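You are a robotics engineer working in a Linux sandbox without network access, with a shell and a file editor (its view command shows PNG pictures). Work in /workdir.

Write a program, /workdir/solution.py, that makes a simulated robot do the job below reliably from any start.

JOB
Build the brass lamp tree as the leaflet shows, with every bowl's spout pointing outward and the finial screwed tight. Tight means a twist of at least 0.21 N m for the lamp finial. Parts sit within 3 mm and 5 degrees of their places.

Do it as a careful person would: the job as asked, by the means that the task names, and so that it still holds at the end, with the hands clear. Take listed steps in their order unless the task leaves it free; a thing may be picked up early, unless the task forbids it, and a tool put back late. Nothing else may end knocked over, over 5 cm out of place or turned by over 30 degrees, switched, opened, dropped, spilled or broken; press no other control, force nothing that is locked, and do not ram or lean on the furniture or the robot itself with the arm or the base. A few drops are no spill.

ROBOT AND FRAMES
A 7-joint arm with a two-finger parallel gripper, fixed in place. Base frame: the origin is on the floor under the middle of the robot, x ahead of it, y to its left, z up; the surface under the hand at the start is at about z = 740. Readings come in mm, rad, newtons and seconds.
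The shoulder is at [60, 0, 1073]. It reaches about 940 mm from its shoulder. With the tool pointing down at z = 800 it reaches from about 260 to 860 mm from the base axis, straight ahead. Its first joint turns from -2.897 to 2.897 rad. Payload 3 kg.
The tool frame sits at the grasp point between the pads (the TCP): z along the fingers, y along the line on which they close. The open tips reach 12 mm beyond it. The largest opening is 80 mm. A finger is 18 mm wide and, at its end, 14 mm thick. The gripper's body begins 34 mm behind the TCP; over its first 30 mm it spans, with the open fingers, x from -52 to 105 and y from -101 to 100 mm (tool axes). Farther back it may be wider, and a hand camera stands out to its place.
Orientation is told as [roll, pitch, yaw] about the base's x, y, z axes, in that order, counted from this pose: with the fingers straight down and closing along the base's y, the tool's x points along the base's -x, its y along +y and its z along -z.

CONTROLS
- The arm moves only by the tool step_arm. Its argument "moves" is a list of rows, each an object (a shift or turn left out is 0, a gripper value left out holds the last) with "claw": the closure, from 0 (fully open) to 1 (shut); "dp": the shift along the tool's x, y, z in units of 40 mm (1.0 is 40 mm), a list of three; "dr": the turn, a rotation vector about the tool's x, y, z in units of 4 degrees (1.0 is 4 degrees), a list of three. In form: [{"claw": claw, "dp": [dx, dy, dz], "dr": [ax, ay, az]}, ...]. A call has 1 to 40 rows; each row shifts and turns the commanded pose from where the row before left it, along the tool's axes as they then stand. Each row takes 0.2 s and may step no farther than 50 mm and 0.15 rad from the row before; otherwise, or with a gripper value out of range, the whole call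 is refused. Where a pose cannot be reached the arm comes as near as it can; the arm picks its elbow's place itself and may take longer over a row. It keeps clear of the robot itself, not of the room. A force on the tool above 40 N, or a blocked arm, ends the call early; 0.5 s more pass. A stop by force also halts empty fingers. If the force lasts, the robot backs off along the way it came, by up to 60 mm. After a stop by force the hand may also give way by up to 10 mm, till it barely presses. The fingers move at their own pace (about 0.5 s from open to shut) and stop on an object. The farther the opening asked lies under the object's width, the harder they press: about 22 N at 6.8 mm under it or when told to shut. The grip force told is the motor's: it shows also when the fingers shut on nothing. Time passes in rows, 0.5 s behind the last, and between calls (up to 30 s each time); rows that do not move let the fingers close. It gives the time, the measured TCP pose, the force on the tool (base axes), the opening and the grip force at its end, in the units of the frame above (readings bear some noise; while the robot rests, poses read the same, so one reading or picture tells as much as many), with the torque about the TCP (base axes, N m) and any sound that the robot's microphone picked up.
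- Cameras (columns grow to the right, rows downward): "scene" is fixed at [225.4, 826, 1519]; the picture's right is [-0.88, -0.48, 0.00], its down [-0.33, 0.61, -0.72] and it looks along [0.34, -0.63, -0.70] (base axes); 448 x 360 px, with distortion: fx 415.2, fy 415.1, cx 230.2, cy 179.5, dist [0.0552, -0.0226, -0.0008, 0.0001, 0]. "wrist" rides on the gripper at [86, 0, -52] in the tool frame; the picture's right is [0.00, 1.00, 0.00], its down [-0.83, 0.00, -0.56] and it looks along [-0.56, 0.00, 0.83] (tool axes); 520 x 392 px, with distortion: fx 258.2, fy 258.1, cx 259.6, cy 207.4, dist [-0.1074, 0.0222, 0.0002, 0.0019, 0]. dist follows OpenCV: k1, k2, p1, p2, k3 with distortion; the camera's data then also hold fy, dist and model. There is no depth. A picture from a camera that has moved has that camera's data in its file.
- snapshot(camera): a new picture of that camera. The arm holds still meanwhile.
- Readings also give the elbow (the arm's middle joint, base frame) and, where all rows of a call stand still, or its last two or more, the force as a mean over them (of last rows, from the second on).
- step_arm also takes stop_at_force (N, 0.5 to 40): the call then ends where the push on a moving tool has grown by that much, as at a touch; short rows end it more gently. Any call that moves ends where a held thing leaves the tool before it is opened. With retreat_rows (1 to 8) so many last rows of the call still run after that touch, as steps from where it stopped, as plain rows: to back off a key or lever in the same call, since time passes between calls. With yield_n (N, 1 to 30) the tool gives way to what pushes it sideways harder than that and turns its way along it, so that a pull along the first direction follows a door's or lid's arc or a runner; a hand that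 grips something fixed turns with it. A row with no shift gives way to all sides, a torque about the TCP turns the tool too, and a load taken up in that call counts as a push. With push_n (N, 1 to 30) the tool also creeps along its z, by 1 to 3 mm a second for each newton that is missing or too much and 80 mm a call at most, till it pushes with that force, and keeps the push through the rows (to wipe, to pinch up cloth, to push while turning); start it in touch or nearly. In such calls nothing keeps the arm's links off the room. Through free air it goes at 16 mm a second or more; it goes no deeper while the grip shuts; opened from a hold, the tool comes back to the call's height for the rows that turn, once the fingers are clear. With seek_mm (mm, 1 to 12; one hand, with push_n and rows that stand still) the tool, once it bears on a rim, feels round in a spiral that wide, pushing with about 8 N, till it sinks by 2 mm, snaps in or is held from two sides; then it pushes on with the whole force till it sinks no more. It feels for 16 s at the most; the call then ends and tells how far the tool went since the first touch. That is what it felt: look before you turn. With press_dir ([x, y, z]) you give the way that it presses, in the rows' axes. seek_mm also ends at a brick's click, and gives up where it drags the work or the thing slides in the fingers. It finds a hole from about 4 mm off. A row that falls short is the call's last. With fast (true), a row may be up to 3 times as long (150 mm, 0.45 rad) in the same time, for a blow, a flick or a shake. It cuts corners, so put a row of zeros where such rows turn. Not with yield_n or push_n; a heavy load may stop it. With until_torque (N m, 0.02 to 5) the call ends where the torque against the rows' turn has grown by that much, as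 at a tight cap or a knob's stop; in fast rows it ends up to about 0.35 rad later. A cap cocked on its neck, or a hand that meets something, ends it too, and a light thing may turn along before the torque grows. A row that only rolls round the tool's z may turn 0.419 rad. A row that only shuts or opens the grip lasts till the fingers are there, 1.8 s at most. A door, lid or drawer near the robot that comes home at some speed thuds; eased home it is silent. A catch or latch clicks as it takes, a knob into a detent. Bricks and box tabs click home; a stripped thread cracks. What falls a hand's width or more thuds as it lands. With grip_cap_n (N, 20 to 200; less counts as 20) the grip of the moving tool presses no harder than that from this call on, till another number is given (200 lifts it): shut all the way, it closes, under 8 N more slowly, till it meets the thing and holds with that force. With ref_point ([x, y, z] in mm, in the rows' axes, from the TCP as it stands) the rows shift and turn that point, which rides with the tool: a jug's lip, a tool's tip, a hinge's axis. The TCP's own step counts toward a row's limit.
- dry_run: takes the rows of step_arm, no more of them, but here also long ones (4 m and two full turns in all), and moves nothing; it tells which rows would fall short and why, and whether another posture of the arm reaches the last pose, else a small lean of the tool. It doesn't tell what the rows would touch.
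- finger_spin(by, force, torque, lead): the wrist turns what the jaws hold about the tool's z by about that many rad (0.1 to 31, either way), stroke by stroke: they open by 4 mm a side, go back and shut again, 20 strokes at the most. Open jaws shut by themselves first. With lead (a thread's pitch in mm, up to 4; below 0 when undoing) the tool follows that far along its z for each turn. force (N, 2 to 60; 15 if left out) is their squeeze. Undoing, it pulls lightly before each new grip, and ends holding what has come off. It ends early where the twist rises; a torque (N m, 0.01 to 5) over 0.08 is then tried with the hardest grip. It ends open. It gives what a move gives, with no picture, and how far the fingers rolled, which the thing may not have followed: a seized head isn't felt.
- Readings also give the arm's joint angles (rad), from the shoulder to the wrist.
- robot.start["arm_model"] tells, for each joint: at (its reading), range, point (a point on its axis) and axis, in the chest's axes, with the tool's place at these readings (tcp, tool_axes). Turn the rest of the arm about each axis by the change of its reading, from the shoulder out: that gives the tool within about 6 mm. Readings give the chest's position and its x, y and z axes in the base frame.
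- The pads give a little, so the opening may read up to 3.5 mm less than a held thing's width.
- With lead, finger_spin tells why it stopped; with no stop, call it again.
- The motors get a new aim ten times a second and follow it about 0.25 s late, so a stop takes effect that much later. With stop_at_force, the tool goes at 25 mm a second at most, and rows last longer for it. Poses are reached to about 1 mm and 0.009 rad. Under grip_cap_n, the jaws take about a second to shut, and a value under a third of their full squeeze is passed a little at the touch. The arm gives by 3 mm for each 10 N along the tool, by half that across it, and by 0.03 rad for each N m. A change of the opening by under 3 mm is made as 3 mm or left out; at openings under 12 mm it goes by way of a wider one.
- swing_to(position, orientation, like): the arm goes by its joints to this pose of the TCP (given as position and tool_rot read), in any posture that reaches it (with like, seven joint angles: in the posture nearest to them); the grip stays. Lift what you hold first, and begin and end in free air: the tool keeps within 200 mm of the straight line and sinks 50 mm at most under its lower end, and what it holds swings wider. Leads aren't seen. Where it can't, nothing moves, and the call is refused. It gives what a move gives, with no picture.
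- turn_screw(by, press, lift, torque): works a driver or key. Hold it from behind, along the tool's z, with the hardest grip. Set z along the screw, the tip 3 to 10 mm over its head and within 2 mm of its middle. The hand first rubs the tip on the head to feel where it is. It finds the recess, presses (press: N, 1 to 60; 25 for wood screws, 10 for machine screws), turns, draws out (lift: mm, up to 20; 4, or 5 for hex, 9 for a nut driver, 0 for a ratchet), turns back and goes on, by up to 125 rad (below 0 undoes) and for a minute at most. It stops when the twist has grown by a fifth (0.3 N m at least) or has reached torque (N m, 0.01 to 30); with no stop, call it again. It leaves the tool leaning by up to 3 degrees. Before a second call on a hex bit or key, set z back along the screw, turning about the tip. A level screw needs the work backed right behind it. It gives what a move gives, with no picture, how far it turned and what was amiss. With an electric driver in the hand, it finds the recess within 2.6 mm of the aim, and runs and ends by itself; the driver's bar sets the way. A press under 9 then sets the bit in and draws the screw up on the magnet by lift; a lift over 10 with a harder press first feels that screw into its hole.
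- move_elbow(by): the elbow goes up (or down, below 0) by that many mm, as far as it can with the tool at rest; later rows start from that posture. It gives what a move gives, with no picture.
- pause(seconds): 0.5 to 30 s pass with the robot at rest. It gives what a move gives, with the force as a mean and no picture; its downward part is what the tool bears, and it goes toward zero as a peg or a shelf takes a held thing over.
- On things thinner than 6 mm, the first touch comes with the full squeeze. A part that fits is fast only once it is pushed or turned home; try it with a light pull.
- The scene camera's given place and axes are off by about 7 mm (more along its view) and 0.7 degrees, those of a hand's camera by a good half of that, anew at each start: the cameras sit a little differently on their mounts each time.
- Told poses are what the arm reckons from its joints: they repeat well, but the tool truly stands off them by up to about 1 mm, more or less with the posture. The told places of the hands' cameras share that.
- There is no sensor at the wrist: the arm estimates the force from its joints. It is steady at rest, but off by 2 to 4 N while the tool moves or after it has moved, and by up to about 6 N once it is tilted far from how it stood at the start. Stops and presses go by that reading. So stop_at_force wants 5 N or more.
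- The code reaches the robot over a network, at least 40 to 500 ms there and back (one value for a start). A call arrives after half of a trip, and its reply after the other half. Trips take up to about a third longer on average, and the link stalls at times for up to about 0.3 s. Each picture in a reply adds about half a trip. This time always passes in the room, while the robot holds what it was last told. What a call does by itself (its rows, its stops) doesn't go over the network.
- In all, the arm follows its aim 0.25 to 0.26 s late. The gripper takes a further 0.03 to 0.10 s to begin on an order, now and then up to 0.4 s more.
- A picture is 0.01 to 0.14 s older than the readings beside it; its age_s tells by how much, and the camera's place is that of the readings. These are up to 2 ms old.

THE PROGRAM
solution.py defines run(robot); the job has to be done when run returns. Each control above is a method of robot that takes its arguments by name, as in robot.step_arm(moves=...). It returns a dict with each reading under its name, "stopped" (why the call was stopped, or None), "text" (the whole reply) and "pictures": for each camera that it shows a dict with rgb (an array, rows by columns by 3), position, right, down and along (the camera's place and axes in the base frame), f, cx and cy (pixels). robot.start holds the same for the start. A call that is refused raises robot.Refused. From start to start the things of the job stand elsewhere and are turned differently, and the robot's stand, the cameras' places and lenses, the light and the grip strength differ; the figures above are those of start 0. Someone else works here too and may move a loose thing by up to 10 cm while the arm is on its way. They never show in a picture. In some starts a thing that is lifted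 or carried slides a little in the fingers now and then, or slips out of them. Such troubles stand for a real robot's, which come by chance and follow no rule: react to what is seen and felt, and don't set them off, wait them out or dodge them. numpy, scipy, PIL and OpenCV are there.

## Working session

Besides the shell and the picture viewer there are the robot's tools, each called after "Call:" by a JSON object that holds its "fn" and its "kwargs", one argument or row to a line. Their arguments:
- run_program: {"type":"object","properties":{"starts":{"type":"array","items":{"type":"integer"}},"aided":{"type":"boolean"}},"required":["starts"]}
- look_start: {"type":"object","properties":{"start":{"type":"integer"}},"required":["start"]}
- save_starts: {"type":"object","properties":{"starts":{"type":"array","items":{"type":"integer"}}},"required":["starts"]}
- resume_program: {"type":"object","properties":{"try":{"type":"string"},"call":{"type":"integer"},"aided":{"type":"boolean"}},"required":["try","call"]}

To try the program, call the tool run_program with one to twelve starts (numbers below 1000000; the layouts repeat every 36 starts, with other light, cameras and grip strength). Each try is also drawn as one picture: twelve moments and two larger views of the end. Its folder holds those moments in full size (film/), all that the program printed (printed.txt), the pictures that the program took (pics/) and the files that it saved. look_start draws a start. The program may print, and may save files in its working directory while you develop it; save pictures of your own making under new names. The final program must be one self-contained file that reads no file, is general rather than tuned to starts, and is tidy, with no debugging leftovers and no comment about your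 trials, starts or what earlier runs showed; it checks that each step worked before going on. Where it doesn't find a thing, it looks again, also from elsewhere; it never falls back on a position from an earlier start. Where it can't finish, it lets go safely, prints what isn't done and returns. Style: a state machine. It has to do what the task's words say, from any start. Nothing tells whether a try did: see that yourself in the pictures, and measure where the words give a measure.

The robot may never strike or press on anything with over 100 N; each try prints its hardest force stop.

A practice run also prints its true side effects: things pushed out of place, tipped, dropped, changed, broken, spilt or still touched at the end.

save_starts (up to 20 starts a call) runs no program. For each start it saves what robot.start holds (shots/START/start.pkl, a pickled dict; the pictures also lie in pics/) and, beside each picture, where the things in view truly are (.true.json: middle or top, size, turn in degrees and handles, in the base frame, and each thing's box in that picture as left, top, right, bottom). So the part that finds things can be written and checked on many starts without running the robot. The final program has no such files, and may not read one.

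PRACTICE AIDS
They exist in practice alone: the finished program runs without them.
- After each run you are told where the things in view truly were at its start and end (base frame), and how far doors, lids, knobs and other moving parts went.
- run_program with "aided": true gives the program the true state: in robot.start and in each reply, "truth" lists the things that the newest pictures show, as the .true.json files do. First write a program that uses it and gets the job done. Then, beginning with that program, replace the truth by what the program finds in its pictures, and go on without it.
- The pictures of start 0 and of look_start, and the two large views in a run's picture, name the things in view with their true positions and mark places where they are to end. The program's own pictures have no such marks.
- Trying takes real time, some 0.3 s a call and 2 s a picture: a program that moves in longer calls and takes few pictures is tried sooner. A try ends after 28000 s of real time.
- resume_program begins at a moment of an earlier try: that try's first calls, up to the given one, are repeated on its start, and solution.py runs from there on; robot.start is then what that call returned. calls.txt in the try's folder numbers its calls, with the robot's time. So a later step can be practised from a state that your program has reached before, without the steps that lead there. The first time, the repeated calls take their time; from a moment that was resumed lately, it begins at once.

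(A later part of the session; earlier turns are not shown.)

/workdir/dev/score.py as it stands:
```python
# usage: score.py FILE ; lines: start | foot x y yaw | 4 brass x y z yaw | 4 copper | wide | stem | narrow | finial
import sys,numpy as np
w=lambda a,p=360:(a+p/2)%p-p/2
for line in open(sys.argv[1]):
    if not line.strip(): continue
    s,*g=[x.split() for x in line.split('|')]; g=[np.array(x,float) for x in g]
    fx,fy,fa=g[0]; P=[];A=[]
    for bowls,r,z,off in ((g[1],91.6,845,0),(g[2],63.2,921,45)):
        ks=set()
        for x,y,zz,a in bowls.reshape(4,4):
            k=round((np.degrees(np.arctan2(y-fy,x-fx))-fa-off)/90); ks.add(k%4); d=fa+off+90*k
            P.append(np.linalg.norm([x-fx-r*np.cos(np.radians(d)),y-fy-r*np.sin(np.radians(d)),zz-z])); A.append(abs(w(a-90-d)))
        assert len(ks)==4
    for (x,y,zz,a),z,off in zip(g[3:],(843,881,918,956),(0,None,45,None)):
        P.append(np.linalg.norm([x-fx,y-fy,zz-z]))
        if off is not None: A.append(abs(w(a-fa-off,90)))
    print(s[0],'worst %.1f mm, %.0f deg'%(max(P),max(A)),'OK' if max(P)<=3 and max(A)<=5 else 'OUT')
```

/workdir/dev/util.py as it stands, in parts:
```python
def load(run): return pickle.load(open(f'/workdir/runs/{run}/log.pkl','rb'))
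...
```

Call:
{"fn": "run_program", "kwargs": {
  "starts": [303,304,306,307,308,311,312,314,316,317,318,320],
  "aided": false
}}

```text
start 303: the program ran to its end; ended at 1456 s after 717 calls; force stops 0; side effects: none; picture: runs/034_start303/film.png
truly, at the start (base frame, mm): lamp tree foot middle [609.0, 113.0, 842.0], turned 74.0 degrees; brass lamp bowl middle [330.0, 334.0, 753.0], turned -51.0 degrees; brass lamp bowl middle [391.0, 413.0, 753.0], turned -107.0 degrees; brass lamp bowl middle [515.0, 525.0, 759.0], turned -79.0 degrees; brass lamp bowl middle [431.0, 291.0, 753.0], turned 53.0 degrees; copper lamp bowl middle [507.0, -24.0, 753.0], turned -116.0 degrees; copper lamp bowl middle [438.0, -196.0, 748.0], turned -98.0 degrees; copper lamp bowl middle [512.0, -148.0, 759.0], turned -104.0 degrees; copper lamp bowl middle [418.0, -307.0, 753.0], turned 112.0 degrees; wide lamp cross middle [644.0, 370.0, 769.0], turned 1.0 degrees; lamp stem middle [737.0, -57.0, 781.0], turned 167.0 degrees; narrow lamp cross middle [697.0, -337.0, 765.0], turned -142.0 degrees; lamp finial middle [732.0, 157.0, 754.0], turned -91.0 degrees
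truly, at the end (base frame, mm): lamp tree foot middle [609.0, 113.0, 842.0], turned 74.0 degrees; brass lamp bowl middle [635.0, 202.0, 845.0], turned 163.0 degrees; brass lamp bowl middle [697.0, 88.0, 845.0], turned 73.0 degrees; brass lamp bowl middle [583.0, 25.0, 845.0], turned -15.0 degrees; brass lamp bowl middle [521.0, 140.0, 845.0], turned -106.0 degrees; copper lamp bowl middle [579.0, 169.0, 921.0], turned -151.0 degrees; copper lamp bowl middle [664.0, 143.0, 921.0], turned 116.0 degrees; copper lamp bowl middle [553.0, 83.0, 921.0], turned -61.0 degrees; copper lamp bowl middle [639.0, 58.0, 921.0], turned 31.0 degrees; wide lamp cross middle [609.0, 113.0, 843.0], turned 74.0 degrees; lamp stem middle [609.0, 113.0, 881.0], turned -61.0 degrees; narrow lamp cross middle [609.0, 113.0, 918.0], turned 28.0 degrees; lamp finial middle [609.0, 113.0, 956.0], turned 38.0 degrees
The lamp tree is built, and its finial is tight.

start 304: the program ran to its end; ended at 1329 s after 601 calls; force stops 0; side effects: none; picture: runs/034_start304/film.png
truly, at the start (base frame, mm): lamp tree foot middle [638.0, 189.0, 842.0], turned 151.0 degrees; brass lamp bowl middle [495.0, 371.0, 753.0], turned 49.0 degrees; brass lamp bowl middle [619.0, 429.0, 759.0], turned 85.0 degrees; brass lamp bowl middle [411.0, 526.0, 753.0], turned -33.0 degrees; brass lamp bowl middle [521.0, 451.0, 753.0], turned -77.0 degrees; copper lamp bowl middle [552.0, -11.0, 748.0], turned -121.0 degrees; copper lamp bowl middle [547.0, -106.0, 749.0], turned -41.0 degrees; copper lamp bowl middle [484.0, -184.0, 753.0], turned -167.0 degrees; copper lamp bowl middle [619.0, -171.0, 759.0], turned 85.0 degrees; wide lamp cross middle [755.0, 445.0, 769.0], turned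 -45.0 degrees; lamp stem middle [782.0, 43.0, 765.0], turned 71.0 degrees; narrow lamp cross middle [778.0, -279.0, 767.0], turned 132.0 degrees; lamp finial middle [789.0, -8.0, 768.0], turned 105.0 degrees
truly, at the end (base frame, mm): lamp tree foot middle [638.0, 189.0, 842.0], turned 150.0 degrees; brass lamp bowl middle [558.0, 234.0, 845.0], turned -119.0 degrees; brass lamp bowl middle [593.0, 109.0, 845.0], turned -30.0 degrees; brass lamp bowl middle [718.0, 144.0, 845.0], turned 60.0 degrees; brass lamp bowl middle [683.0, 269.0, 845.0], turned 150.0 degrees; copper lamp bowl middle [656.0, 128.0, 921.0], turned 16.0 degrees; copper lamp bowl middle [578.0, 172.0, 921.0], turned -74.0 degrees; copper lamp bowl middle [621.0, 250.0, 921.0], turned -163.0 degrees; copper lamp bowl middle [699.0, 207.0, 921.0], turned 107.0 degrees; wide lamp cross middle [638.0, 189.0, 843.0], turned 60.0 degrees; lamp stem middle [638.0, 189.0, 881.0], turned -112.0 degrees; narrow lamp cross middle [638.0, 189.0, 918.0], turned 16.0 degrees; lamp finial middle [638.0, 189.0, 956.0], turned -63.0 degrees
The lamp tree is built, and its finial is tight.

start 306: the program ran to its end; ended at 1333 s after 624 calls; force stops 0; side effects: none; picture: runs/034_start306/film.png
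truly, at the start (base frame, mm): lamp tree foot middle [745.0, 106.0, 842.0], turned -30.0 degrees; brass lamp bowl middle [619.0, 412.0, 759.0], turned -103.0 degrees; brass lamp bowl middle [482.0, 322.0, 753.0], turned -176.0 degrees; brass lamp bowl middle [441.0, 422.0, 753.0], turned 148.0 degrees; brass lamp bowl middle [621.0, 265.0, 759.0], turned -68.0 degrees; copper lamp bowl middle [627.0, -134.0, 759.0], turned -85.0 degrees; copper lamp bowl middle [470.0, -346.0, 753.0], turned 90.0 degrees; copper lamp bowl middle [513.0, -106.0, 753.0], turned 110.0 degrees; copper lamp bowl middle [511.0, -272.0, 753.0], turned -155.0 degrees; wide lamp cross middle [811.0, 434.0, 769.0], turned -59.0 degrees; lamp stem middle [714.0, -88.0, 765.0], turned -131.0 degrees; narrow lamp cross middle [858.0, -342.0, 766.0], turned -97.0 degrees; lamp finial middle [814.0, -48.0, 754.0], turned -71.0 degrees; copper bowl board middle [714.0, -247.0, 748.0], turned -93.0 degrees
truly, at the end (base frame, mm): lamp tree foot middle [796.0, 61.0, 842.0], turned -28.0 degrees; brass lamp bowl middle [840.0, 142.0, 845.0], turned 153.0 degrees; brass lamp bowl middle [716.0, 106.0, 845.0], turned -119.0 degrees; brass lamp bowl middle [877.0, 17.0, 845.0], turned 63.0 degrees; brass lamp bowl middle [752.0, -19.0, 845.0], turned -29.0 degrees; copper lamp bowl middle [779.0, 122.0, 921.0], turned -165.0 degrees; copper lamp bowl middle [857.0, 79.0, 921.0], turned 106.0 degrees; copper lamp bowl middle [736.0, 44.0, 921.0], turned -72.0 degrees; copper lamp bowl middle [814.0, 1.0, 921.0], turned 15.0 degrees; wide lamp cross middle [796.0, 61.0, 843.0], turned -29.0 degrees; lamp stem middle [796.0, 62.0, 881.0], turned -154.0 degrees; narrow lamp cross middle [796.0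, 61.0, 918.0], turned 16.0 degrees; lamp finial middle [796.0, 61.0, 956.0], turned -110.0 degrees
The lamp tree is built, and its finial is tight.

start 307: the program ran to its end; ended at 1493 s after 661 calls; force stops 0; side effects: none; picture: runs/034_start307/film.png
truly, at the start (base frame, mm): lamp tree foot middle [755.0, 87.0, 842.0], turned 110.0 degrees; brass lamp bowl middle [627.0, 405.0, 759.0], turned -103.0 degrees; brass lamp bowl middle [571.0, 278.0, 749.0], turned -30.0 degrees; brass lamp bowl middle [529.0, 504.0, 753.0], turned -75.0 degrees; brass lamp bowl middle [419.0, 281.0, 753.0], turned 139.0 degrees; copper lamp bowl middle [636.0, -92.0, 753.0], turned -31.0 degrees; copper lamp bowl middle [463.0, -312.0, 753.0], turned 66.0 degrees; copper lamp bowl middle [468.0, -127.0, 753.0], turned -123.0 degrees; copper lamp bowl middle [511.0, -216.0, 753.0], turned 69.0 degrees; wide lamp cross middle [831.0, 421.0, 769.0], turned -6.0 degrees; lamp stem middle [755.0, -153.0, 781.0], turned 13.0 degrees; narrow lamp cross middle [690.0, -354.0, 768.0], turned -69.0 degrees; lamp finial middle [798.0, -38.0, 752.0], turned -48.0 degrees; copper bowl board middle [714.0, -245.0, 748.0], turned -87.0 degrees
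truly, at the end (base frame, mm): lamp tree foot middle [755.0, 87.0, 842.0], turned 109.0 degrees; brass lamp bowl middle [724.0, 173.0, 845.0], turned -159.0 degrees; brass lamp bowl middle [841.0, 117.0, 845.0], turned 109.0 degrees; brass lamp bowl middle [668.0, 56.0, 845.0], turned -71.0 degrees; brass lamp bowl middle [785.0, 0.0, 845.0], turned 19.0 degrees; copper lamp bowl middle [698.0, 114.0, 921.0], turned -113.0 degrees; copper lamp bowl middle [812.0, 59.0, 921.0], turned 66.0 degrees; copper lamp bowl middle [727.0, 30.0, 921.0], turned -25.0 degrees; copper lamp bowl middle [782.0, 144.0, 921.0], turned 155.0 degrees; wide lamp cross middle [755.0, 87.0, 843.0], turned 19.0 degrees; lamp stem middle [755.0, 86.0, 881.0], turned -101.0 degrees; narrow lamp cross middle [755.0, 87.0, 918.0], turned -26.0 degrees; lamp finial middle [755.0, 87.0, 956.0], turned 63.0 degrees
The lamp tree is built, and its finial is tight.

start 308: the program ran to its end; ended at 1455 s after 647 calls; force stops 0; side effects: none; picture: runs/034_start308/film.png
truly, at the start (base frame, mm): lamp tree foot middle [670.0, 136.0, 842.0], turned 174.0 degrees; brass lamp bowl middle [345.0, 273.0, 753.0], turned -147.0 degrees; brass lamp bowl middle [301.0, 393.0, 753.0], turned -177.0 degrees; brass lamp bowl middle [325.0, 515.0, 753.0], turned -20.0 degrees; brass lamp bowl middle [431.0, 261.0, 753.0], turned -104.0 degrees; copper lamp bowl middle [320.0, -104.0, 753.0], turned 9.0 degrees; copper lamp bowl middle [512.0, -294.0, 759.0], turned -69.0 degrees; copper lamp bowl middle [449.0, -111.0, 753.0], turned 21.0 degrees; copper lamp bowl middle [414.0, -39.0, 753.0], turned -149.0 degrees; wide lamp cross middle [666.0, 344.0, 769.0], turned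 91.0 degrees; lamp stem middle [630.0, -23.0, 765.0], turned 126.0 degrees; narrow lamp cross middle [636.0, -162.0, 768.0], turned 82.0 degrees; lamp finial middle [730.0, -14.0, 754.0], turned -79.0 degrees; brass bowl board middle [605.0, 415.0, 748.0], turned -90.0 degrees
truly, at the end (base frame, mm): lamp tree foot middle [670.0, 136.0, 842.0], turned 173.0 degrees; brass lamp bowl middle [659.0, 44.0, 845.0], turned -6.0 degrees; brass lamp bowl middle [761.0, 125.0, 845.0], turned 83.0 degrees; brass lamp bowl middle [680.0, 227.0, 845.0], turned 174.0 degrees; brass lamp bowl middle [578.0, 147.0, 845.0], turned -96.0 degrees; copper lamp bowl middle [720.0, 175.0, 921.0], turned 130.0 degrees; copper lamp bowl middle [620.0, 97.0, 921.0], turned -52.0 degrees; copper lamp bowl middle [709.0, 86.0, 921.0], turned 40.0 degrees; copper lamp bowl middle [631.0, 186.0, 921.0], turned -140.0 degrees; wide lamp cross middle [670.0, 136.0, 843.0], turned -97.0 degrees; lamp stem middle [670.0, 136.0, 881.0], turned -125.0 degrees; narrow lamp cross middle [670.0, 136.0, 918.0], turned 38.0 degrees; lamp finial middle [670.0, 136.0, 956.0], turned -68.0 degrees
The lamp tree is built, and its finial is tight.

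start 311: the program ran to its end; ended at 1952 s after 850 calls; force stops 0; side effects: none; picture: runs/034_start311/film.png
truly, at the start (base frame, mm): lamp tree foot middle [631.0, 160.0, 842.0], turned -10.0 degrees; brass lamp bowl middle [512.0, 304.0, 753.0], turned -2.0 degrees; brass lamp bowl middle [619.0, 429.0, 759.0], turned 85.0 degrees; brass lamp bowl middle [555.0, 548.0, 751.0], turned 177.0 degrees; brass lamp bowl middle [611.0, 355.0, 759.0], turned -69.0 degrees; copper lamp bowl middle [493.0, -126.0, 753.0], turned 64.0 degrees; copper lamp bowl middle [587.0, 19.0, 750.0], turned 111.0 degrees; copper lamp bowl middle [490.0, -18.0, 753.0], turned 67.0 degrees; copper lamp bowl middle [555.0, -164.0, 753.0], turned 104.0 degrees; wide lamp cross middle [755.0, 445.0, 769.0], turned -45.0 degrees; lamp stem middle [662.0, -45.0, 781.0], turned -168.0 degrees; narrow lamp cross middle [785.0, -256.0, 768.0], turned 43.0 degrees; lamp finial middle [757.0, 37.0, 754.0], turned -180.0 degrees; copper bowl board middle [705.0, -135.0, 748.0], turned -90.0 degrees
truly, at the end (base frame, mm): lamp tree foot middle [631.0, 160.0, 842.0], turned -12.0 degrees; brass lamp bowl middle [541.0, 179.0, 845.0], turned -103.0 degrees; brass lamp bowl middle [612.0, 70.0, 845.0], turned -11.0 degrees; brass lamp bowl middle [721.0, 140.0, 845.0], turned 77.0 degrees; brass lamp bowl middle [650.0, 250.0, 845.0], turned 169.0 degrees; copper lamp bowl middle [596.0, 213.0, 921.0], turned -147.0 degrees; copper lamp bowl middle [577.0, 126.0, 921.0], turned -57.0 degrees; copper lamp bowl middle [684.0, 194.0, 921.0], turned 123.0 degrees; copper lamp bowl middle [665.0, 106.0, 921.0], turned 33.0 degrees; wide lamp cross middle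 [631.0, 160.0, 843.0], turned 78.0 degrees; lamp stem middle [631.0, 160.0, 881.0], turned -70.0 degrees; narrow lamp cross middle [631.0, 160.0, 918.0], turned -147.0 degrees; lamp finial middle [631.0, 160.0, 956.0], turned 28.0 degrees
The lamp tree is built, and its finial is tight.

start 312: the program ran to its end; ended at 752 s after 279 calls; force stops 0; side effects: none; picture: runs/034_start312/film.png
truly, at the start (base frame, mm): lamp tree foot middle [627.0, 83.0, 842.0], turned 50.0 degrees; brass lamp bowl middle [562.0, 416.0, 759.0], turned -104.0 degrees; brass lamp bowl middle [366.0, 427.0, 753.0], turned -113.0 degrees; brass lamp bowl middle [561.0, 531.0, 751.0], turned 109.0 degrees; brass lamp bowl middle [421.0, 241.0, 753.0], turned 137.0 degrees; copper lamp bowl middle [418.0, -79.0, 753.0], turned 164.0 degrees; copper lamp bowl middle [466.0, -261.0, 753.0], turned 121.0 degrees; copper lamp bowl middle [509.0, -101.0, 750.0], turned 157.0 degrees; copper lamp bowl middle [460.0, -371.0, 753.0], turned 169.0 degrees; wide lamp cross middle [730.0, 448.0, 769.0], turned -166.0 degrees; lamp stem middle [708.0, -68.0, 765.0], turned 142.0 degrees; narrow lamp cross middle [718.0, -395.0, 763.0], turned 153.0 degrees; lamp finial middle [795.0, 133.0, 754.0], turned -77.0 degrees; brass bowl board middle [656.0, 380.0, 748.0], turned -90.0 degrees
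truly, at the end (base frame, mm): lamp tree foot middle [626.0, 96.0, 842.0], turned 53.0 degrees; brass lamp bowl middle [562.0, 416.0, 759.0], turned -104.0 degrees; brass lamp bowl middle [366.0, 427.0, 753.0], turned -113.0 degrees; brass lamp bowl middle [561.0, 531.0, 751.0], turned 109.0 degrees; brass lamp bowl middle [421.0, 241.0, 753.0], turned 137.0 degrees; copper lamp bowl middle [331.0, -30.0, 753.0], turned -35.0 degrees; copper lamp bowl middle [466.0, -261.0, 753.0], turned 121.0 degrees; copper lamp bowl middle [364.0, 118.0, 753.0], turned -89.0 degrees; copper lamp bowl middle [460.0, -371.0, 753.0], turned 169.0 degrees; wide lamp cross middle [635.0, 19.0, 763.0], turned 50.0 degrees; lamp stem middle [708.0, -68.0, 765.0], turned 142.0 degrees; narrow lamp cross middle [718.0, -395.0, 763.0], turned 153.0 degrees; lamp finial middle [400.0, -149.0, 755.0], turned 31.0 degrees; copper bowl board middle [661.0, -241.0, 748.0], turned -88.0 degrees; lamp tree leaflet middle [947.0, 15.0, 873.0], turned -93.0 degrees; brass bowl board middle [656.0, 380.0, 748.0], turned -90.0 degrees
Not finished: gave up finding all parts.
Not mounted: 1 x wide cross, 4 x brass bowl, 1 x stem, 1 x narrow cross, 4 x copper bowl, 1 x finial
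The finial is not screwed tight.

start 314: the program ran to its end; ended at 1422 s after 744 calls; force stops 0; side effects: none; picture: runs/034_start314/film.png
truly, at the start (base frame, mm): lamp tree foot middle [740.0, 38.0, 842.0], turned 70.0 degrees; brass lamp bowl middle [498.0, 370.0, 753.0], turned 87.0 degrees; brass lamp bowl middle [486.0, 166.0, 753.0], turned 89.0 degrees; brass lamp bowl middle [611.0, 422.0, 759.0], turned -82.0 degrees; brass lamp bowl middle [484.0, 238.0, 753.0], turned 24.0 degrees; copper lamp bowl middle [495.0, -275.0, 753.0], turned 67.0 degrees; copper lamp bowl middle [630.0, -404.0, 759.0], turned -67.0 degrees; copper lamp bowl middle [453.0, -136.0, 753.0], turned -117.0 degrees; copper lamp bowl middle [500.0, -379.0, 753.0], turned -167.0 degrees; wide lamp cross middle [755.0, 295.0, 769.0], turned -45.0 degrees; lamp stem middle [664.0, -99.0, 765.0], turned 153.0 degrees; narrow lamp cross middle [851.0, -355.0, 768.0], turned 49.0 degrees; lamp finial middle [818.0, -186.0, 768.0], turned -148.0 degrees; copper bowl board middle [719.0, -291.0, 748.0], turned -88.0 degrees
truly, at the end (base frame, mm): lamp tree foot middle [741.0, 38.0, 842.0], turned 70.0 degrees; brass lamp bowl middle [709.0, -48.0, 845.0], turned -21.0 degrees; brass lamp bowl middle [773.0, 125.0, 845.0], turned 160.0 degrees; brass lamp bowl middle [655.0, 70.0, 845.0], turned -110.0 degrees; brass lamp bowl middle [827.0, 6.0, 845.0], turned 71.0 degrees; copper lamp bowl middle [715.0, 96.0, 921.0], turned -155.0 degrees; copper lamp bowl middle [683.0, 13.0, 921.0], turned -66.0 degrees; copper lamp bowl middle [799.0, 64.0, 921.0], turned 114.0 degrees; copper lamp bowl middle [766.0, -20.0, 921.0], turned 24.0 degrees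; wide lamp cross middle [741.0, 38.0, 843.0], turned -20.0 degrees; lamp stem middle [741.0, 38.0, 881.0], turned -122.0 degrees; narrow lamp cross middle [741.0, 38.0, 918.0], turned -156.0 degrees; lamp finial middle [741.0, 38.0, 956.0], turned -142.0 degrees
The lamp tree is built, and its finial is tight.

start 316: the program ran to its end; ended at 1372 s after 631 calls; force stops 0; side effects: none; picture: runs/034_start316/film.png
truly, at the start (base frame, mm): lamp tree foot middle [651.0, 219.0, 842.0], turned 89.0 degrees; brass lamp bowl middle [425.0, 353.0, 753.0], turned -136.0 degrees; brass lamp bowl middle [435.0, 555.0, 753.0], turned 83.0 degrees; brass lamp bowl middle [430.0, 453.0, 753.0], turned -31.0 degrees; brass lamp bowl middle [569.0, 363.0, 759.0], turned -70.0 degrees; copper lamp bowl middle [374.0, -236.0, 753.0], turned -20.0 degrees; copper lamp bowl middle [533.0, 35.0, 749.0], turned -150.0 degrees; copper lamp bowl middle [500.0, -73.0, 748.0], turned -159.0 degrees; copper lamp bowl middle [405.0, -161.0, 753.0], turned 172.0 degrees; wide lamp cross middle [723.0, 511.0, 769.0], turned 173.0 degrees; lamp stem middle [634.0, 4.0, 781.0], turned -121.0 degrees; narrow lamp cross middle [714.0, -262.0, 768.0], turned -61.0 degrees; lamp finial middle [794.0, 195.0, 754.0], turned -32.0 degrees; brass bowl board middle [666.0, 470.0, 748.0], turned -91.0 degrees
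truly, at the end (base frame, mm): lamp tree foot middle [651.0, 219.0, 842.0], turned 89.0 degrees; brass lamp bowl middle [647.0, 127.0, 845.0], turned -2.0 degrees; brass lamp bowl middle [742.0, 215.0, 845.0], turned 89.0 degrees; brass lamp bowl middle [654.0, 311.0, 845.0], turned 179.0 degrees; brass lamp bowl middle [559.0, 222.0, 845.0], turned -93.0 degrees; copper lamp bowl middle [695.0, 173.0, 921.0], turned 43.0 degrees; copper lamp bowl middle [697.0, 263.0, 921.0], turned 135.0 degrees; copper lamp bowl middle [607.0, 265.0, 921.0], turned -136.0 degrees; copper lamp bowl middle [605.0, 176.0, 921.0], turned -47.0 degrees; wide lamp cross middle [650.0, 219.0, 843.0], turned -2.0 degrees; lamp stem middle [650.0, 219.0, 881.0], turned -34.0 degrees; narrow lamp cross middle [651.0, 219.0, 918.0], turned -47.0 degrees; lamp finial middle [651.0, 219.0, 956.0], turned -47.0 degrees; copper bowl board middle [655.0, -135.0, 748.0], turned -90.0 degrees
The lamp tree is built, and its finial is tight.

start 317: the program ran to its end; ended at 1634 s after 754 calls; force stops 0; side effects: none; picture: runs/034_start317/film.png
truly, at the start (base frame, mm): lamp tree foot middle [654.0, 83.0, 842.0], turned 117.0 degrees; brass lamp bowl middle [513.0, 299.0, 753.0], turned 155.0 degrees; brass lamp bowl middle [619.0, 329.0, 759.0], turned 85.0 degrees; brass lamp bowl middle [571.0, 517.0, 751.0], turned 113.0 degrees; brass lamp bowl middle [553.0, 404.0, 751.0], turned -161.0 degrees; copper lamp bowl middle [612.0, -129.0, 759.0], turned -81.0 degrees; copper lamp bowl middle [502.0, -125.0, 753.0], turned -3.0 degrees; copper lamp bowl middle [438.0, -154.0, 753.0], turned -65.0 degrees; copper lamp bowl middle [623.0, -273.0, 759.0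], turned 86.0 degrees; wide lamp cross middle [779.0, 433.0, 769.0], turned -84.0 degrees; lamp stem middle [836.0, -144.0, 781.0], turned 40.0 degrees; narrow lamp cross middle [779.0, -359.0, 768.0], turned -108.0 degrees; lamp finial middle [841.0, -48.0, 752.0], turned 118.0 degrees; copper bowl board middle [708.0, -235.0, 748.0], turned -89.0 degrees
truly, at the end (base frame, mm): lamp tree foot middle [654.0, 83.0, 842.0], turned 116.0 degrees; brass lamp bowl middle [571.0, 42.0, 845.0], turned -64.0 degrees; brass lamp bowl middle [694.0, 0.0, 845.0], turned 26.0 degrees; brass lamp bowl middle [736.0, 123.0, 845.0], turned 115.0 degrees; brass lamp bowl middle [613.0, 165.0, 845.0], turned -153.0 degrees; copper lamp bowl middle [633.0, 23.0, 921.0], turned -21.0 degrees; copper lamp bowl middle [674.0, 142.0, 921.0], turned 161.0 degrees; copper lamp bowl middle [594.0, 103.0, 921.0], turned -107.0 degrees; copper lamp bowl middle [714.0, 62.0, 921.0], turned 72.0 degrees; wide lamp cross middle [653.0, 83.0, 843.0], turned -64.0 degrees; lamp stem middle [654.0, 82.0, 881.0], turned 157.0 degrees; narrow lamp cross middle [654.0, 83.0, 918.0], turned -19.0 degrees; lamp finial middle [654.0, 83.0, 956.0], turned 155.0 degrees
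The lamp tree is built, and its finial is tight.

start 318: the program ran to its end; ended at 1424 s after 734 calls; force stops 0; side effects: none; picture: runs/034_start318/film.png
truly, at the start (base frame, mm): lamp tree foot middle [655.0, 193.0, 842.0], turned -116.0 degrees; brass lamp bowl middle [428.0, 311.0, 753.0], turned -46.0 degrees; brass lamp bowl middle [431.0, 445.0, 753.0], turned -61.0 degrees; brass lamp bowl middle [502.0, 579.0, 749.0], turned -56.0 degrees; brass lamp bowl middle [579.0, 342.0, 759.0], turned -65.0 degrees; copper lamp bowl middle [393.0, -58.0, 753.0], turned 176.0 degrees; copper lamp bowl middle [562.0, -244.0, 759.0], turned -69.0 degrees; copper lamp bowl middle [576.0, 16.0, 752.0], turned 75.0 degrees; copper lamp bowl middle [452.0, -189.0, 753.0], turned -124.0 degrees; wide lamp cross middle [677.0, 563.0, 769.0], turned -172.0 degrees; lamp stem middle [751.0, 36.0, 765.0], turned -96.0 degrees; narrow lamp cross middle [758.0, -178.0, 768.0], turned -158.0 degrees; lamp finial middle [661.0, -37.0, 770.0], turned 99.0 degrees; copper bowl board middle [655.0, -135.0, 748.0], turned -90.0 degrees
truly, at the end (base frame, mm): lamp tree foot middle [655.0, 193.0, 842.0], turned -117.0 degrees; brass lamp bowl middle [613.0, 111.0, 845.0], turned -28.0 degrees; brass lamp bowl middle [737.0, 151.0, 845.0], turned 62.0 degrees; brass lamp bowl middle [697.0, 275.0, 845.0], turned 153.0 degrees; brass lamp bowl middle [573.0, 235.0, 845.0], turned -117.0 degrees; copper lamp bowl middle [636.0, 253.0, 921.0], turned -162.0 degrees; copper lamp bowl middle [715.0, 212.0, 921.0], turned 110.0 degrees; copper lamp bowl middle [676.0, 133.0, 921.0], turned 20.0 degrees; copper lamp bowl middle [595.0, 173.0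, 921.0], turned -72.0 degrees; wide lamp cross middle [655.0, 193.0, 843.0], turned 63.0 degrees; lamp stem middle [655.0, 192.0, 881.0], turned -60.0 degrees; narrow lamp cross middle [655.0, 193.0, 918.0], turned -162.0 degrees; lamp finial middle [655.0, 193.0, 956.0], turned -127.0 degrees
The lamp tree is built, and its finial is tight.

start 320: the program ran to its end; ended at 1223 s after 581 calls; force stops 0; side effects: none; picture: runs/034_start320/film.png
truly, at the start (base frame, mm): lamp tree foot middle [618.0, 179.0, 842.0], turned 150.0 degrees; brass lamp bowl middle [511.0, 502.0, 759.0], turned -104.0 degrees; brass lamp bowl middle [369.0, 365.0, 753.0], turned -46.0 degrees; brass lamp bowl middle [500.0, 668.0, 753.0], turned 112.0 degrees; brass lamp bowl middle [393.0, 518.0, 753.0], turned -34.0 degrees; copper lamp bowl middle [405.0, 12.0, 753.0], turned -68.0 degrees; copper lamp bowl middle [486.0, -286.0, 753.0], turned 109.0 degrees; copper lamp bowl middle [344.0, -12.0, 753.0], turned 173.0 degrees; copper lamp bowl middle [326.0, -197.0, 753.0], turned -164.0 degrees; wide lamp cross middle [655.0, 445.0, 769.0], turned -45.0 degrees; lamp stem middle [628.0, -15.0, 781.0], turned 120.0 degrees; narrow lamp cross middle [689.0, -187.0, 768.0], turned 20.0 degrees; lamp finial middle [732.0, -43.0, 770.0], turned -76.0 degrees; copper bowl board middle [605.0, -135.0, 748.0], turned -90.0 degrees
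truly, at the end (base frame, mm): lamp tree foot middle [618.0, 179.0, 842.0], turned 150.0 degrees; brass lamp bowl middle [664.0, 259.0, 845.0], turned 152.0 degrees; brass lamp bowl middle [572.0, 99.0, 845.0], turned -29.0 degrees; brass lamp bowl middle [538.0, 225.0, 845.0], turned -120.0 degrees; brass lamp bowl middle [698.0, 133.0, 845.0], turned 59.0 degrees; copper lamp bowl middle [602.0, 240.0, 921.0], turned -165.0 degrees; copper lamp bowl middle [635.0, 118.0, 921.0], turned 15.0 degrees; copper lamp bowl middle [680.0, 195.0, 921.0], turned 105.0 degrees; copper lamp bowl middle [557.0, 163.0, 921.0], turned -76.0 degrees; wide lamp cross middle [618.0, 179.0, 843.0], turned 60.0 degrees; lamp stem middle [619.0, 179.0, 881.0], turned -30.0 degrees; narrow lamp cross middle [618.0, 179.0, 918.0], turned -165.0 degrees; lamp finial middle [618.0, 179.0, 956.0], turned -144.0 degrees
The lamp tree is built, and its finial is tight.
```

```bash
cd /workdir; cat > dev/e034.txt <<'E'
303|609 113 74|635 202 845 163 697 88 845 73 583 25 845 -15 521 140 845 -106|579 169 921 -151 664 143 921 116 553 83 921 -61 639 58 921 31|609 113 843 74|609 113 881 -61|609 113 918 28|609 113 956 38
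304|638 189 150|558 234 845 -119 593 109 845 -30 718 144 845 60 683 269 845 150|656 128 921 16 578 172 921 -74 621 250 921 -163 699 207 921 107|638 189 843 60|638 189 881 -112|638 189 918 16|638 189 956 -63
306|796 61 -28|840 142 845 153 716 106 845 -119 877 17 845 63 752 -19 845 -29|779 122 921 -165 857 79 921 106 736 44 921 -72 814 1 921 15|796 61 843 -29|796 62 881 -154|796 61 918 16|796 61 956 -110
307|755 87 109|724 173 845 -159 841 117 845 109 668 56 845 -71 785 0 845 19|698 114 921 -113 812 59 921 66 727 30 921 -25 782 144 921 155|755 87 843 19|755 86 881 -101|755 87 918 -26|755 87 956 63
308|670 136 173|659 44 845 -6 761 125 845 83 680 227 845 174 578 147 845 -96|720 175 921 130 620 97 921 -52 709 86 921 40 631 186 921 -140|670 136 843 -97|670 136 881 -125|670 136 918 38|670 136 956 -68
311|631 160 -12|541 179 845 -103 612 70 845 -11 721 140 845 77 650 250 845 169|596 213 921 -147 577 126 921 -57 684 194 921 123 665 106 921 33|631 160 843 78|631 160 881 -70|631 160 918 -147|631 160 956 28
314|741 38 70|709 -48 845 -21 773 125 845 160 655 70 845 -110 827 6 845 71|715 96 921 -155 683 13 921 -66 799 64 921 114 766 -20 921 24|741 38 843 -20|741 38 881 -122|741 38 918 -156|741 38 956 -142
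316|651 219 89|647 127 845 -2 742 215 845 89 654 311 845 179 559 222 845 -93|695 173 921 43 697 263 921 135 607 265 921 -136 605 176 921 -47|650 219 843 -2|650 219 881 -34|651 219 918 -47|651 219 956 -47
317|654 83 116|571 42 845 -64 694 0 845 26 736 123 845 115 613 165 845 -153|633 23 921 -21 674 142 921 161 594 103 921 -107 714 62 921 72|653 83 843 -64|654 82 881 157|654 83 918 -19|654 83 956 155
318|655 193 -117|613 111 845 -28 737 151 845 62 697 275 845 153 573 235 845 -117|636 253 921 -162 715 212 921 110 676 133 921 20 595 173 921 -72|655 193 843 63|655 192 881 -60|655 193 918 -162|655 193 956 -127
320|618 179 150|664 259 845 152 572 99 845 -29 538 225 845 -120 698 133 845 59|602 240 921 -165 635 118 921 15 680 195 921 105 557 163 921 -76|618 179 843 60|619 179 881 -30|618 179 918 -165|618 179 956 -144
E
python dev/score.py dev/e034.txt; ls runs/034_start312; ls runs/034_start312/pics | wc -l; ls runs/034_start312/pics | tail -4; cut -c1-150 runs/034_start312/calls.txt | sed -n 1,3p;  grep -n -i -E "stop|thud|left" runs/034_start312/calls.txt | cut -c1-170 | head -20
```

```text
303 worst 1.8 mm, 3 deg OK
304 worst 1.6 mm, 2 deg OK
306 worst 2.2 mm, 2 deg OK
307 worst 1.3 mm, 3 deg OK
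308 worst 1.2 mm, 2 deg OK
311 worst 1.1 mm, 1 deg OK
314 worst 1.9 mm, 1 deg OK
316 worst 2.5 mm, 2 deg OK
317 worst 1.1 mm, 2 deg OK
318 worst 1.5 mm, 2 deg OK
320 worst 1.0 mm, 2 deg OK
calls.txt
film
film.png
pics
printed.txt
solution.py
146
299_wrist.json
299_wrist.png
305_wrist.json
305_wrist.png
1 0.9 s step_arm
2 2.9 s swing_to
3 4.8 s step_arm
```

View /workdir/runs/034_start312/film.png

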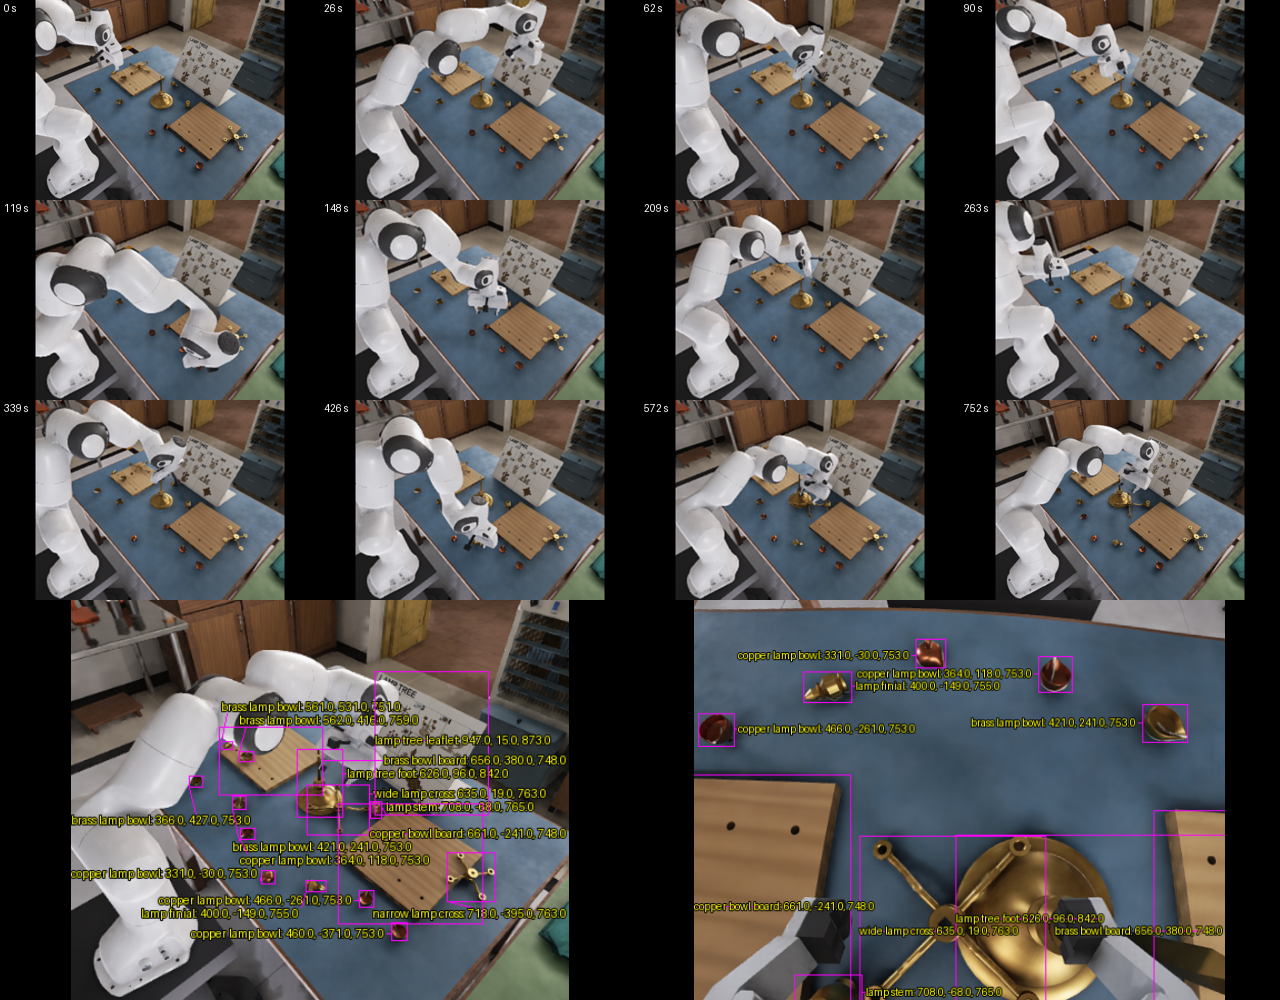

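```bash
cd /workdir/runs/034_start312; awk '$2>470 && $2<600 {printf "%s:%s:%s ", $1,$2,substr($4,1,5)}' calls.txt; echo; ls pics | grep png | tr '\n' ' ' | sed 's/_wrist.png//g'; python - <<'E'
import cv2,numpy as np,glob
fs=sorted(glob.glob('pics/*_wrist.png'))[-24:]
ims=[]
for f in fs:
    i=cv2.resize(cv2.imread(f),(312,235),interpolation=cv2.INTER_AREA); cv2.putText(i,f[5:8],(4,18),0,.6,(0,255,255),2); ims.append(i)
cv2.imwrite('/workdir/v/a.png',np.vstack([np.hstack(ims[i:i+5]+[np.zeros_like(ims[0])]*(5-len(ims[i:i+5]))) for i in range(0,24,5)]))
E
```

```text
237:472.1:swing 238:474.2:step_ 239:474.6:snaps 240:477.8:step_ 241:479.9:step_ 242:481.7:step_ 243:484.2:step_ 244:484.6:snaps 245:487.2:step_ 246:488.5:step_ 247:491.7:swing 248:493.8:step_ 249:494.1:snaps 250:495.8:step_ 251:497.5:step_ 252:499.2:step_ 253:500.9:step_ 254:502.6:step_ 255:505.2:step_ 256:506.9:step_ 257:509.4:step_ 258:509.8:snaps 259:513.2:step_ 260:515.6:swing 261:517.8:swing 262:520.1:step_ 263:522.8:step_ 264:523.2:snaps 265:526.3:step_ 266:535.2:step_ 267:543.6:step_ 268:545.3:step_ 269:547.0:step_ 270:548.7:step_ 271:572.5:step_ 272:599.7:step_ 
000_scene.png 000 004 007 009 012 015 019 023 026 030 034 038 040 044 048 050 054 059 065 070 073 078 082 086 091 094 098 104 107 111 116 120 125 130 134 139 144 147 151 154 158 162 167 171 176 179 182 186 189 192 195 199 201 204 207 210 213 217 223 228 233 239 246 250 259 265 274 279 284 289 299 305 
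```

View /workdir/v/a.png

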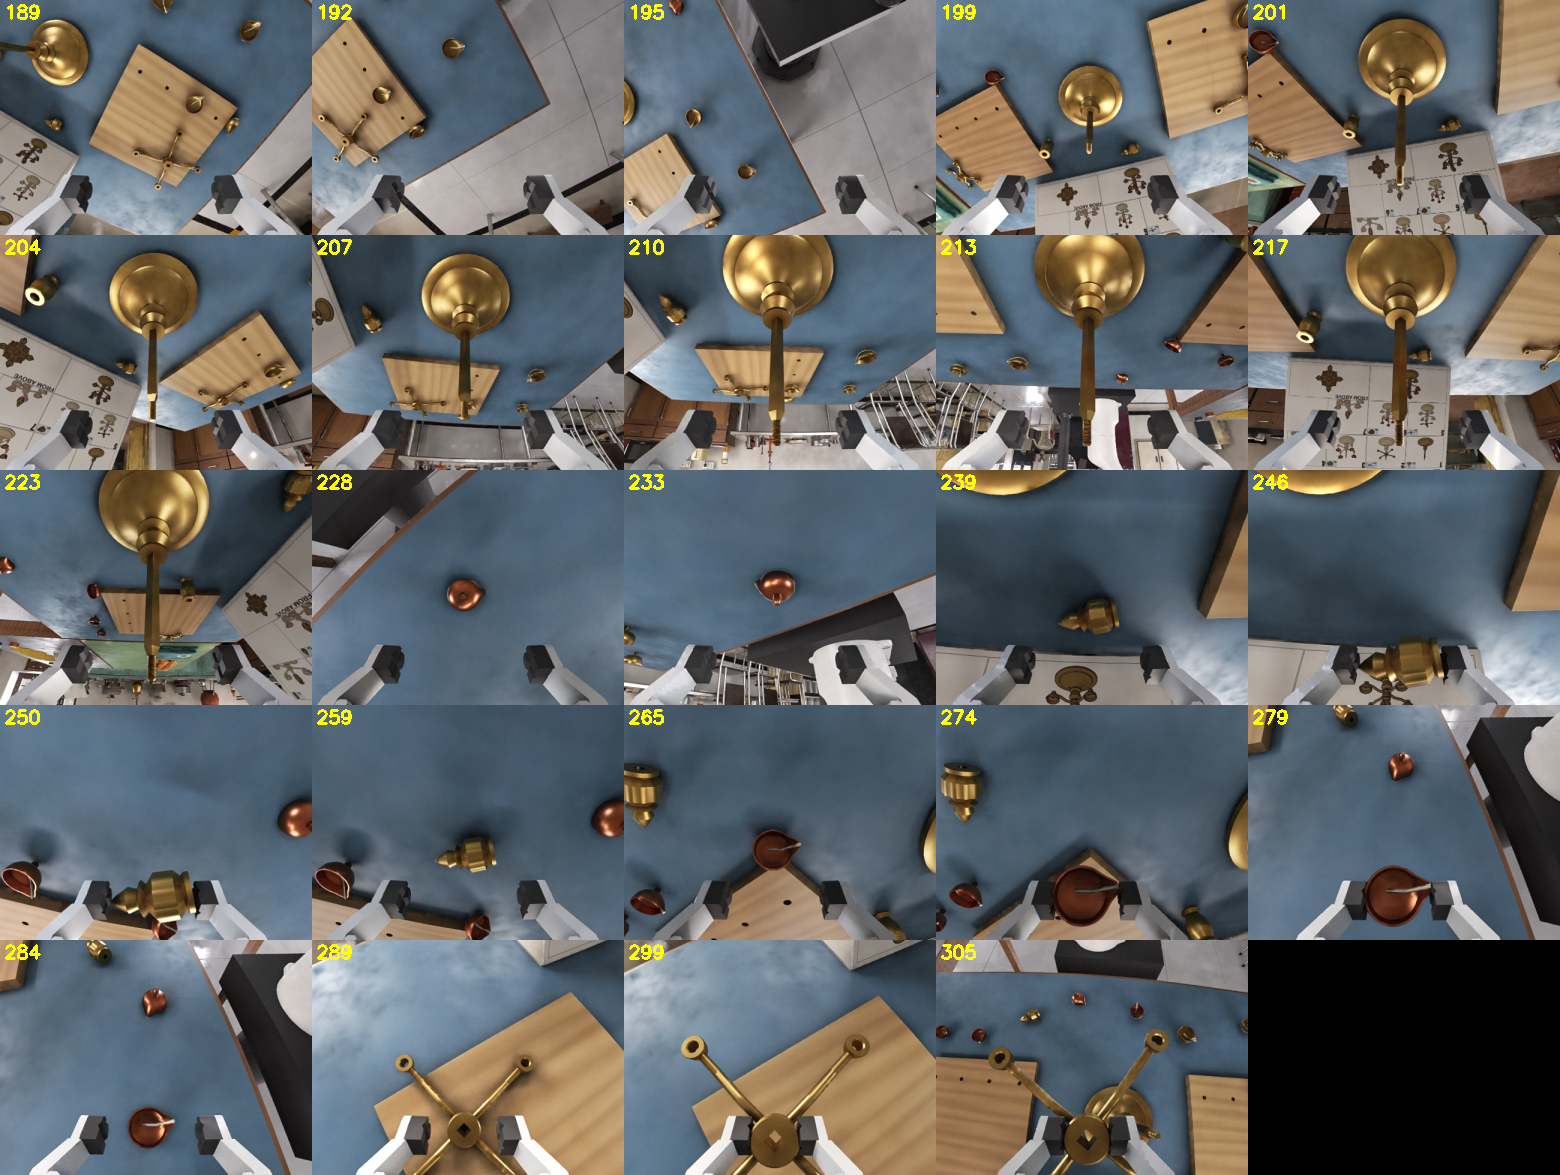

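```bash
cd /workdir/runs/034_start312; tail -17 calls.txt | cut -c1-200; ls film; python - <<'E'
import json,cv2,numpy as np,glob
print(json.load(open('pics/305_wrist.json')))
fs=sorted(glob.glob('film/*'))
print([ (f,cv2.imread(f).shape) for f in fs[-4:]])
ims=[cv2.resize(cv2.imread(f),(780,588)) for f in fs[-4:]]
cv2.imwrite('/workdir/v/a.png',np.vstack([np.hstack(ims[:2]),np.hstack(ims[2:])]))
E
```

```text
263 522.8 s step_arm
264 523.2 s snapshot
265 526.3 s step_arm
266 535.2 s step_arm
267 543.6 s step_arm
268 545.3 s step_arm
269 547.0 s step_arm
270 548.7 s step_arm
271 572.5 s step_arm
272 599.7 s step_arm
273 621.1 s step_arm
274 652.8 s step_arm
275 684.5 s step_arm
276 706.7 s step_arm
277 725.2 s step_arm
278 749.8 s step_arm
279 751.5 s step_arm
00_0s.png
01_26s.png
02_62s.png
03_90s.png
04_119s.png
05_148s.png
06_209s.png
07_263s.png
08_339s.png
09_426s.png
10_572s.png
11_752s.png
{'position': [611.5, 19.6, 1086.8], 'right': [-0.0855, 0.9962, 0.0123], 'down': [0.9547, 0.0854, -0.2851], 'along': [-0.2851, -0.0127, -0.9584], 'f': 258.2, 'cx': 259.6, 'cy': 207.4, 'fy': 258.1, 'dist': [-0.1074, 0.0222, 0.0002, 0.0019, 0], 'model': 'radial', 'age_s': 0.101}
[('film/08_339s.png', (400, 640, 3)), ('film/09_426s.png', (400, 640, 3)), ('film/10_572s.png', (400, 640, 3)), ('film/11_752s.png', (400, 640, 3))]
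```

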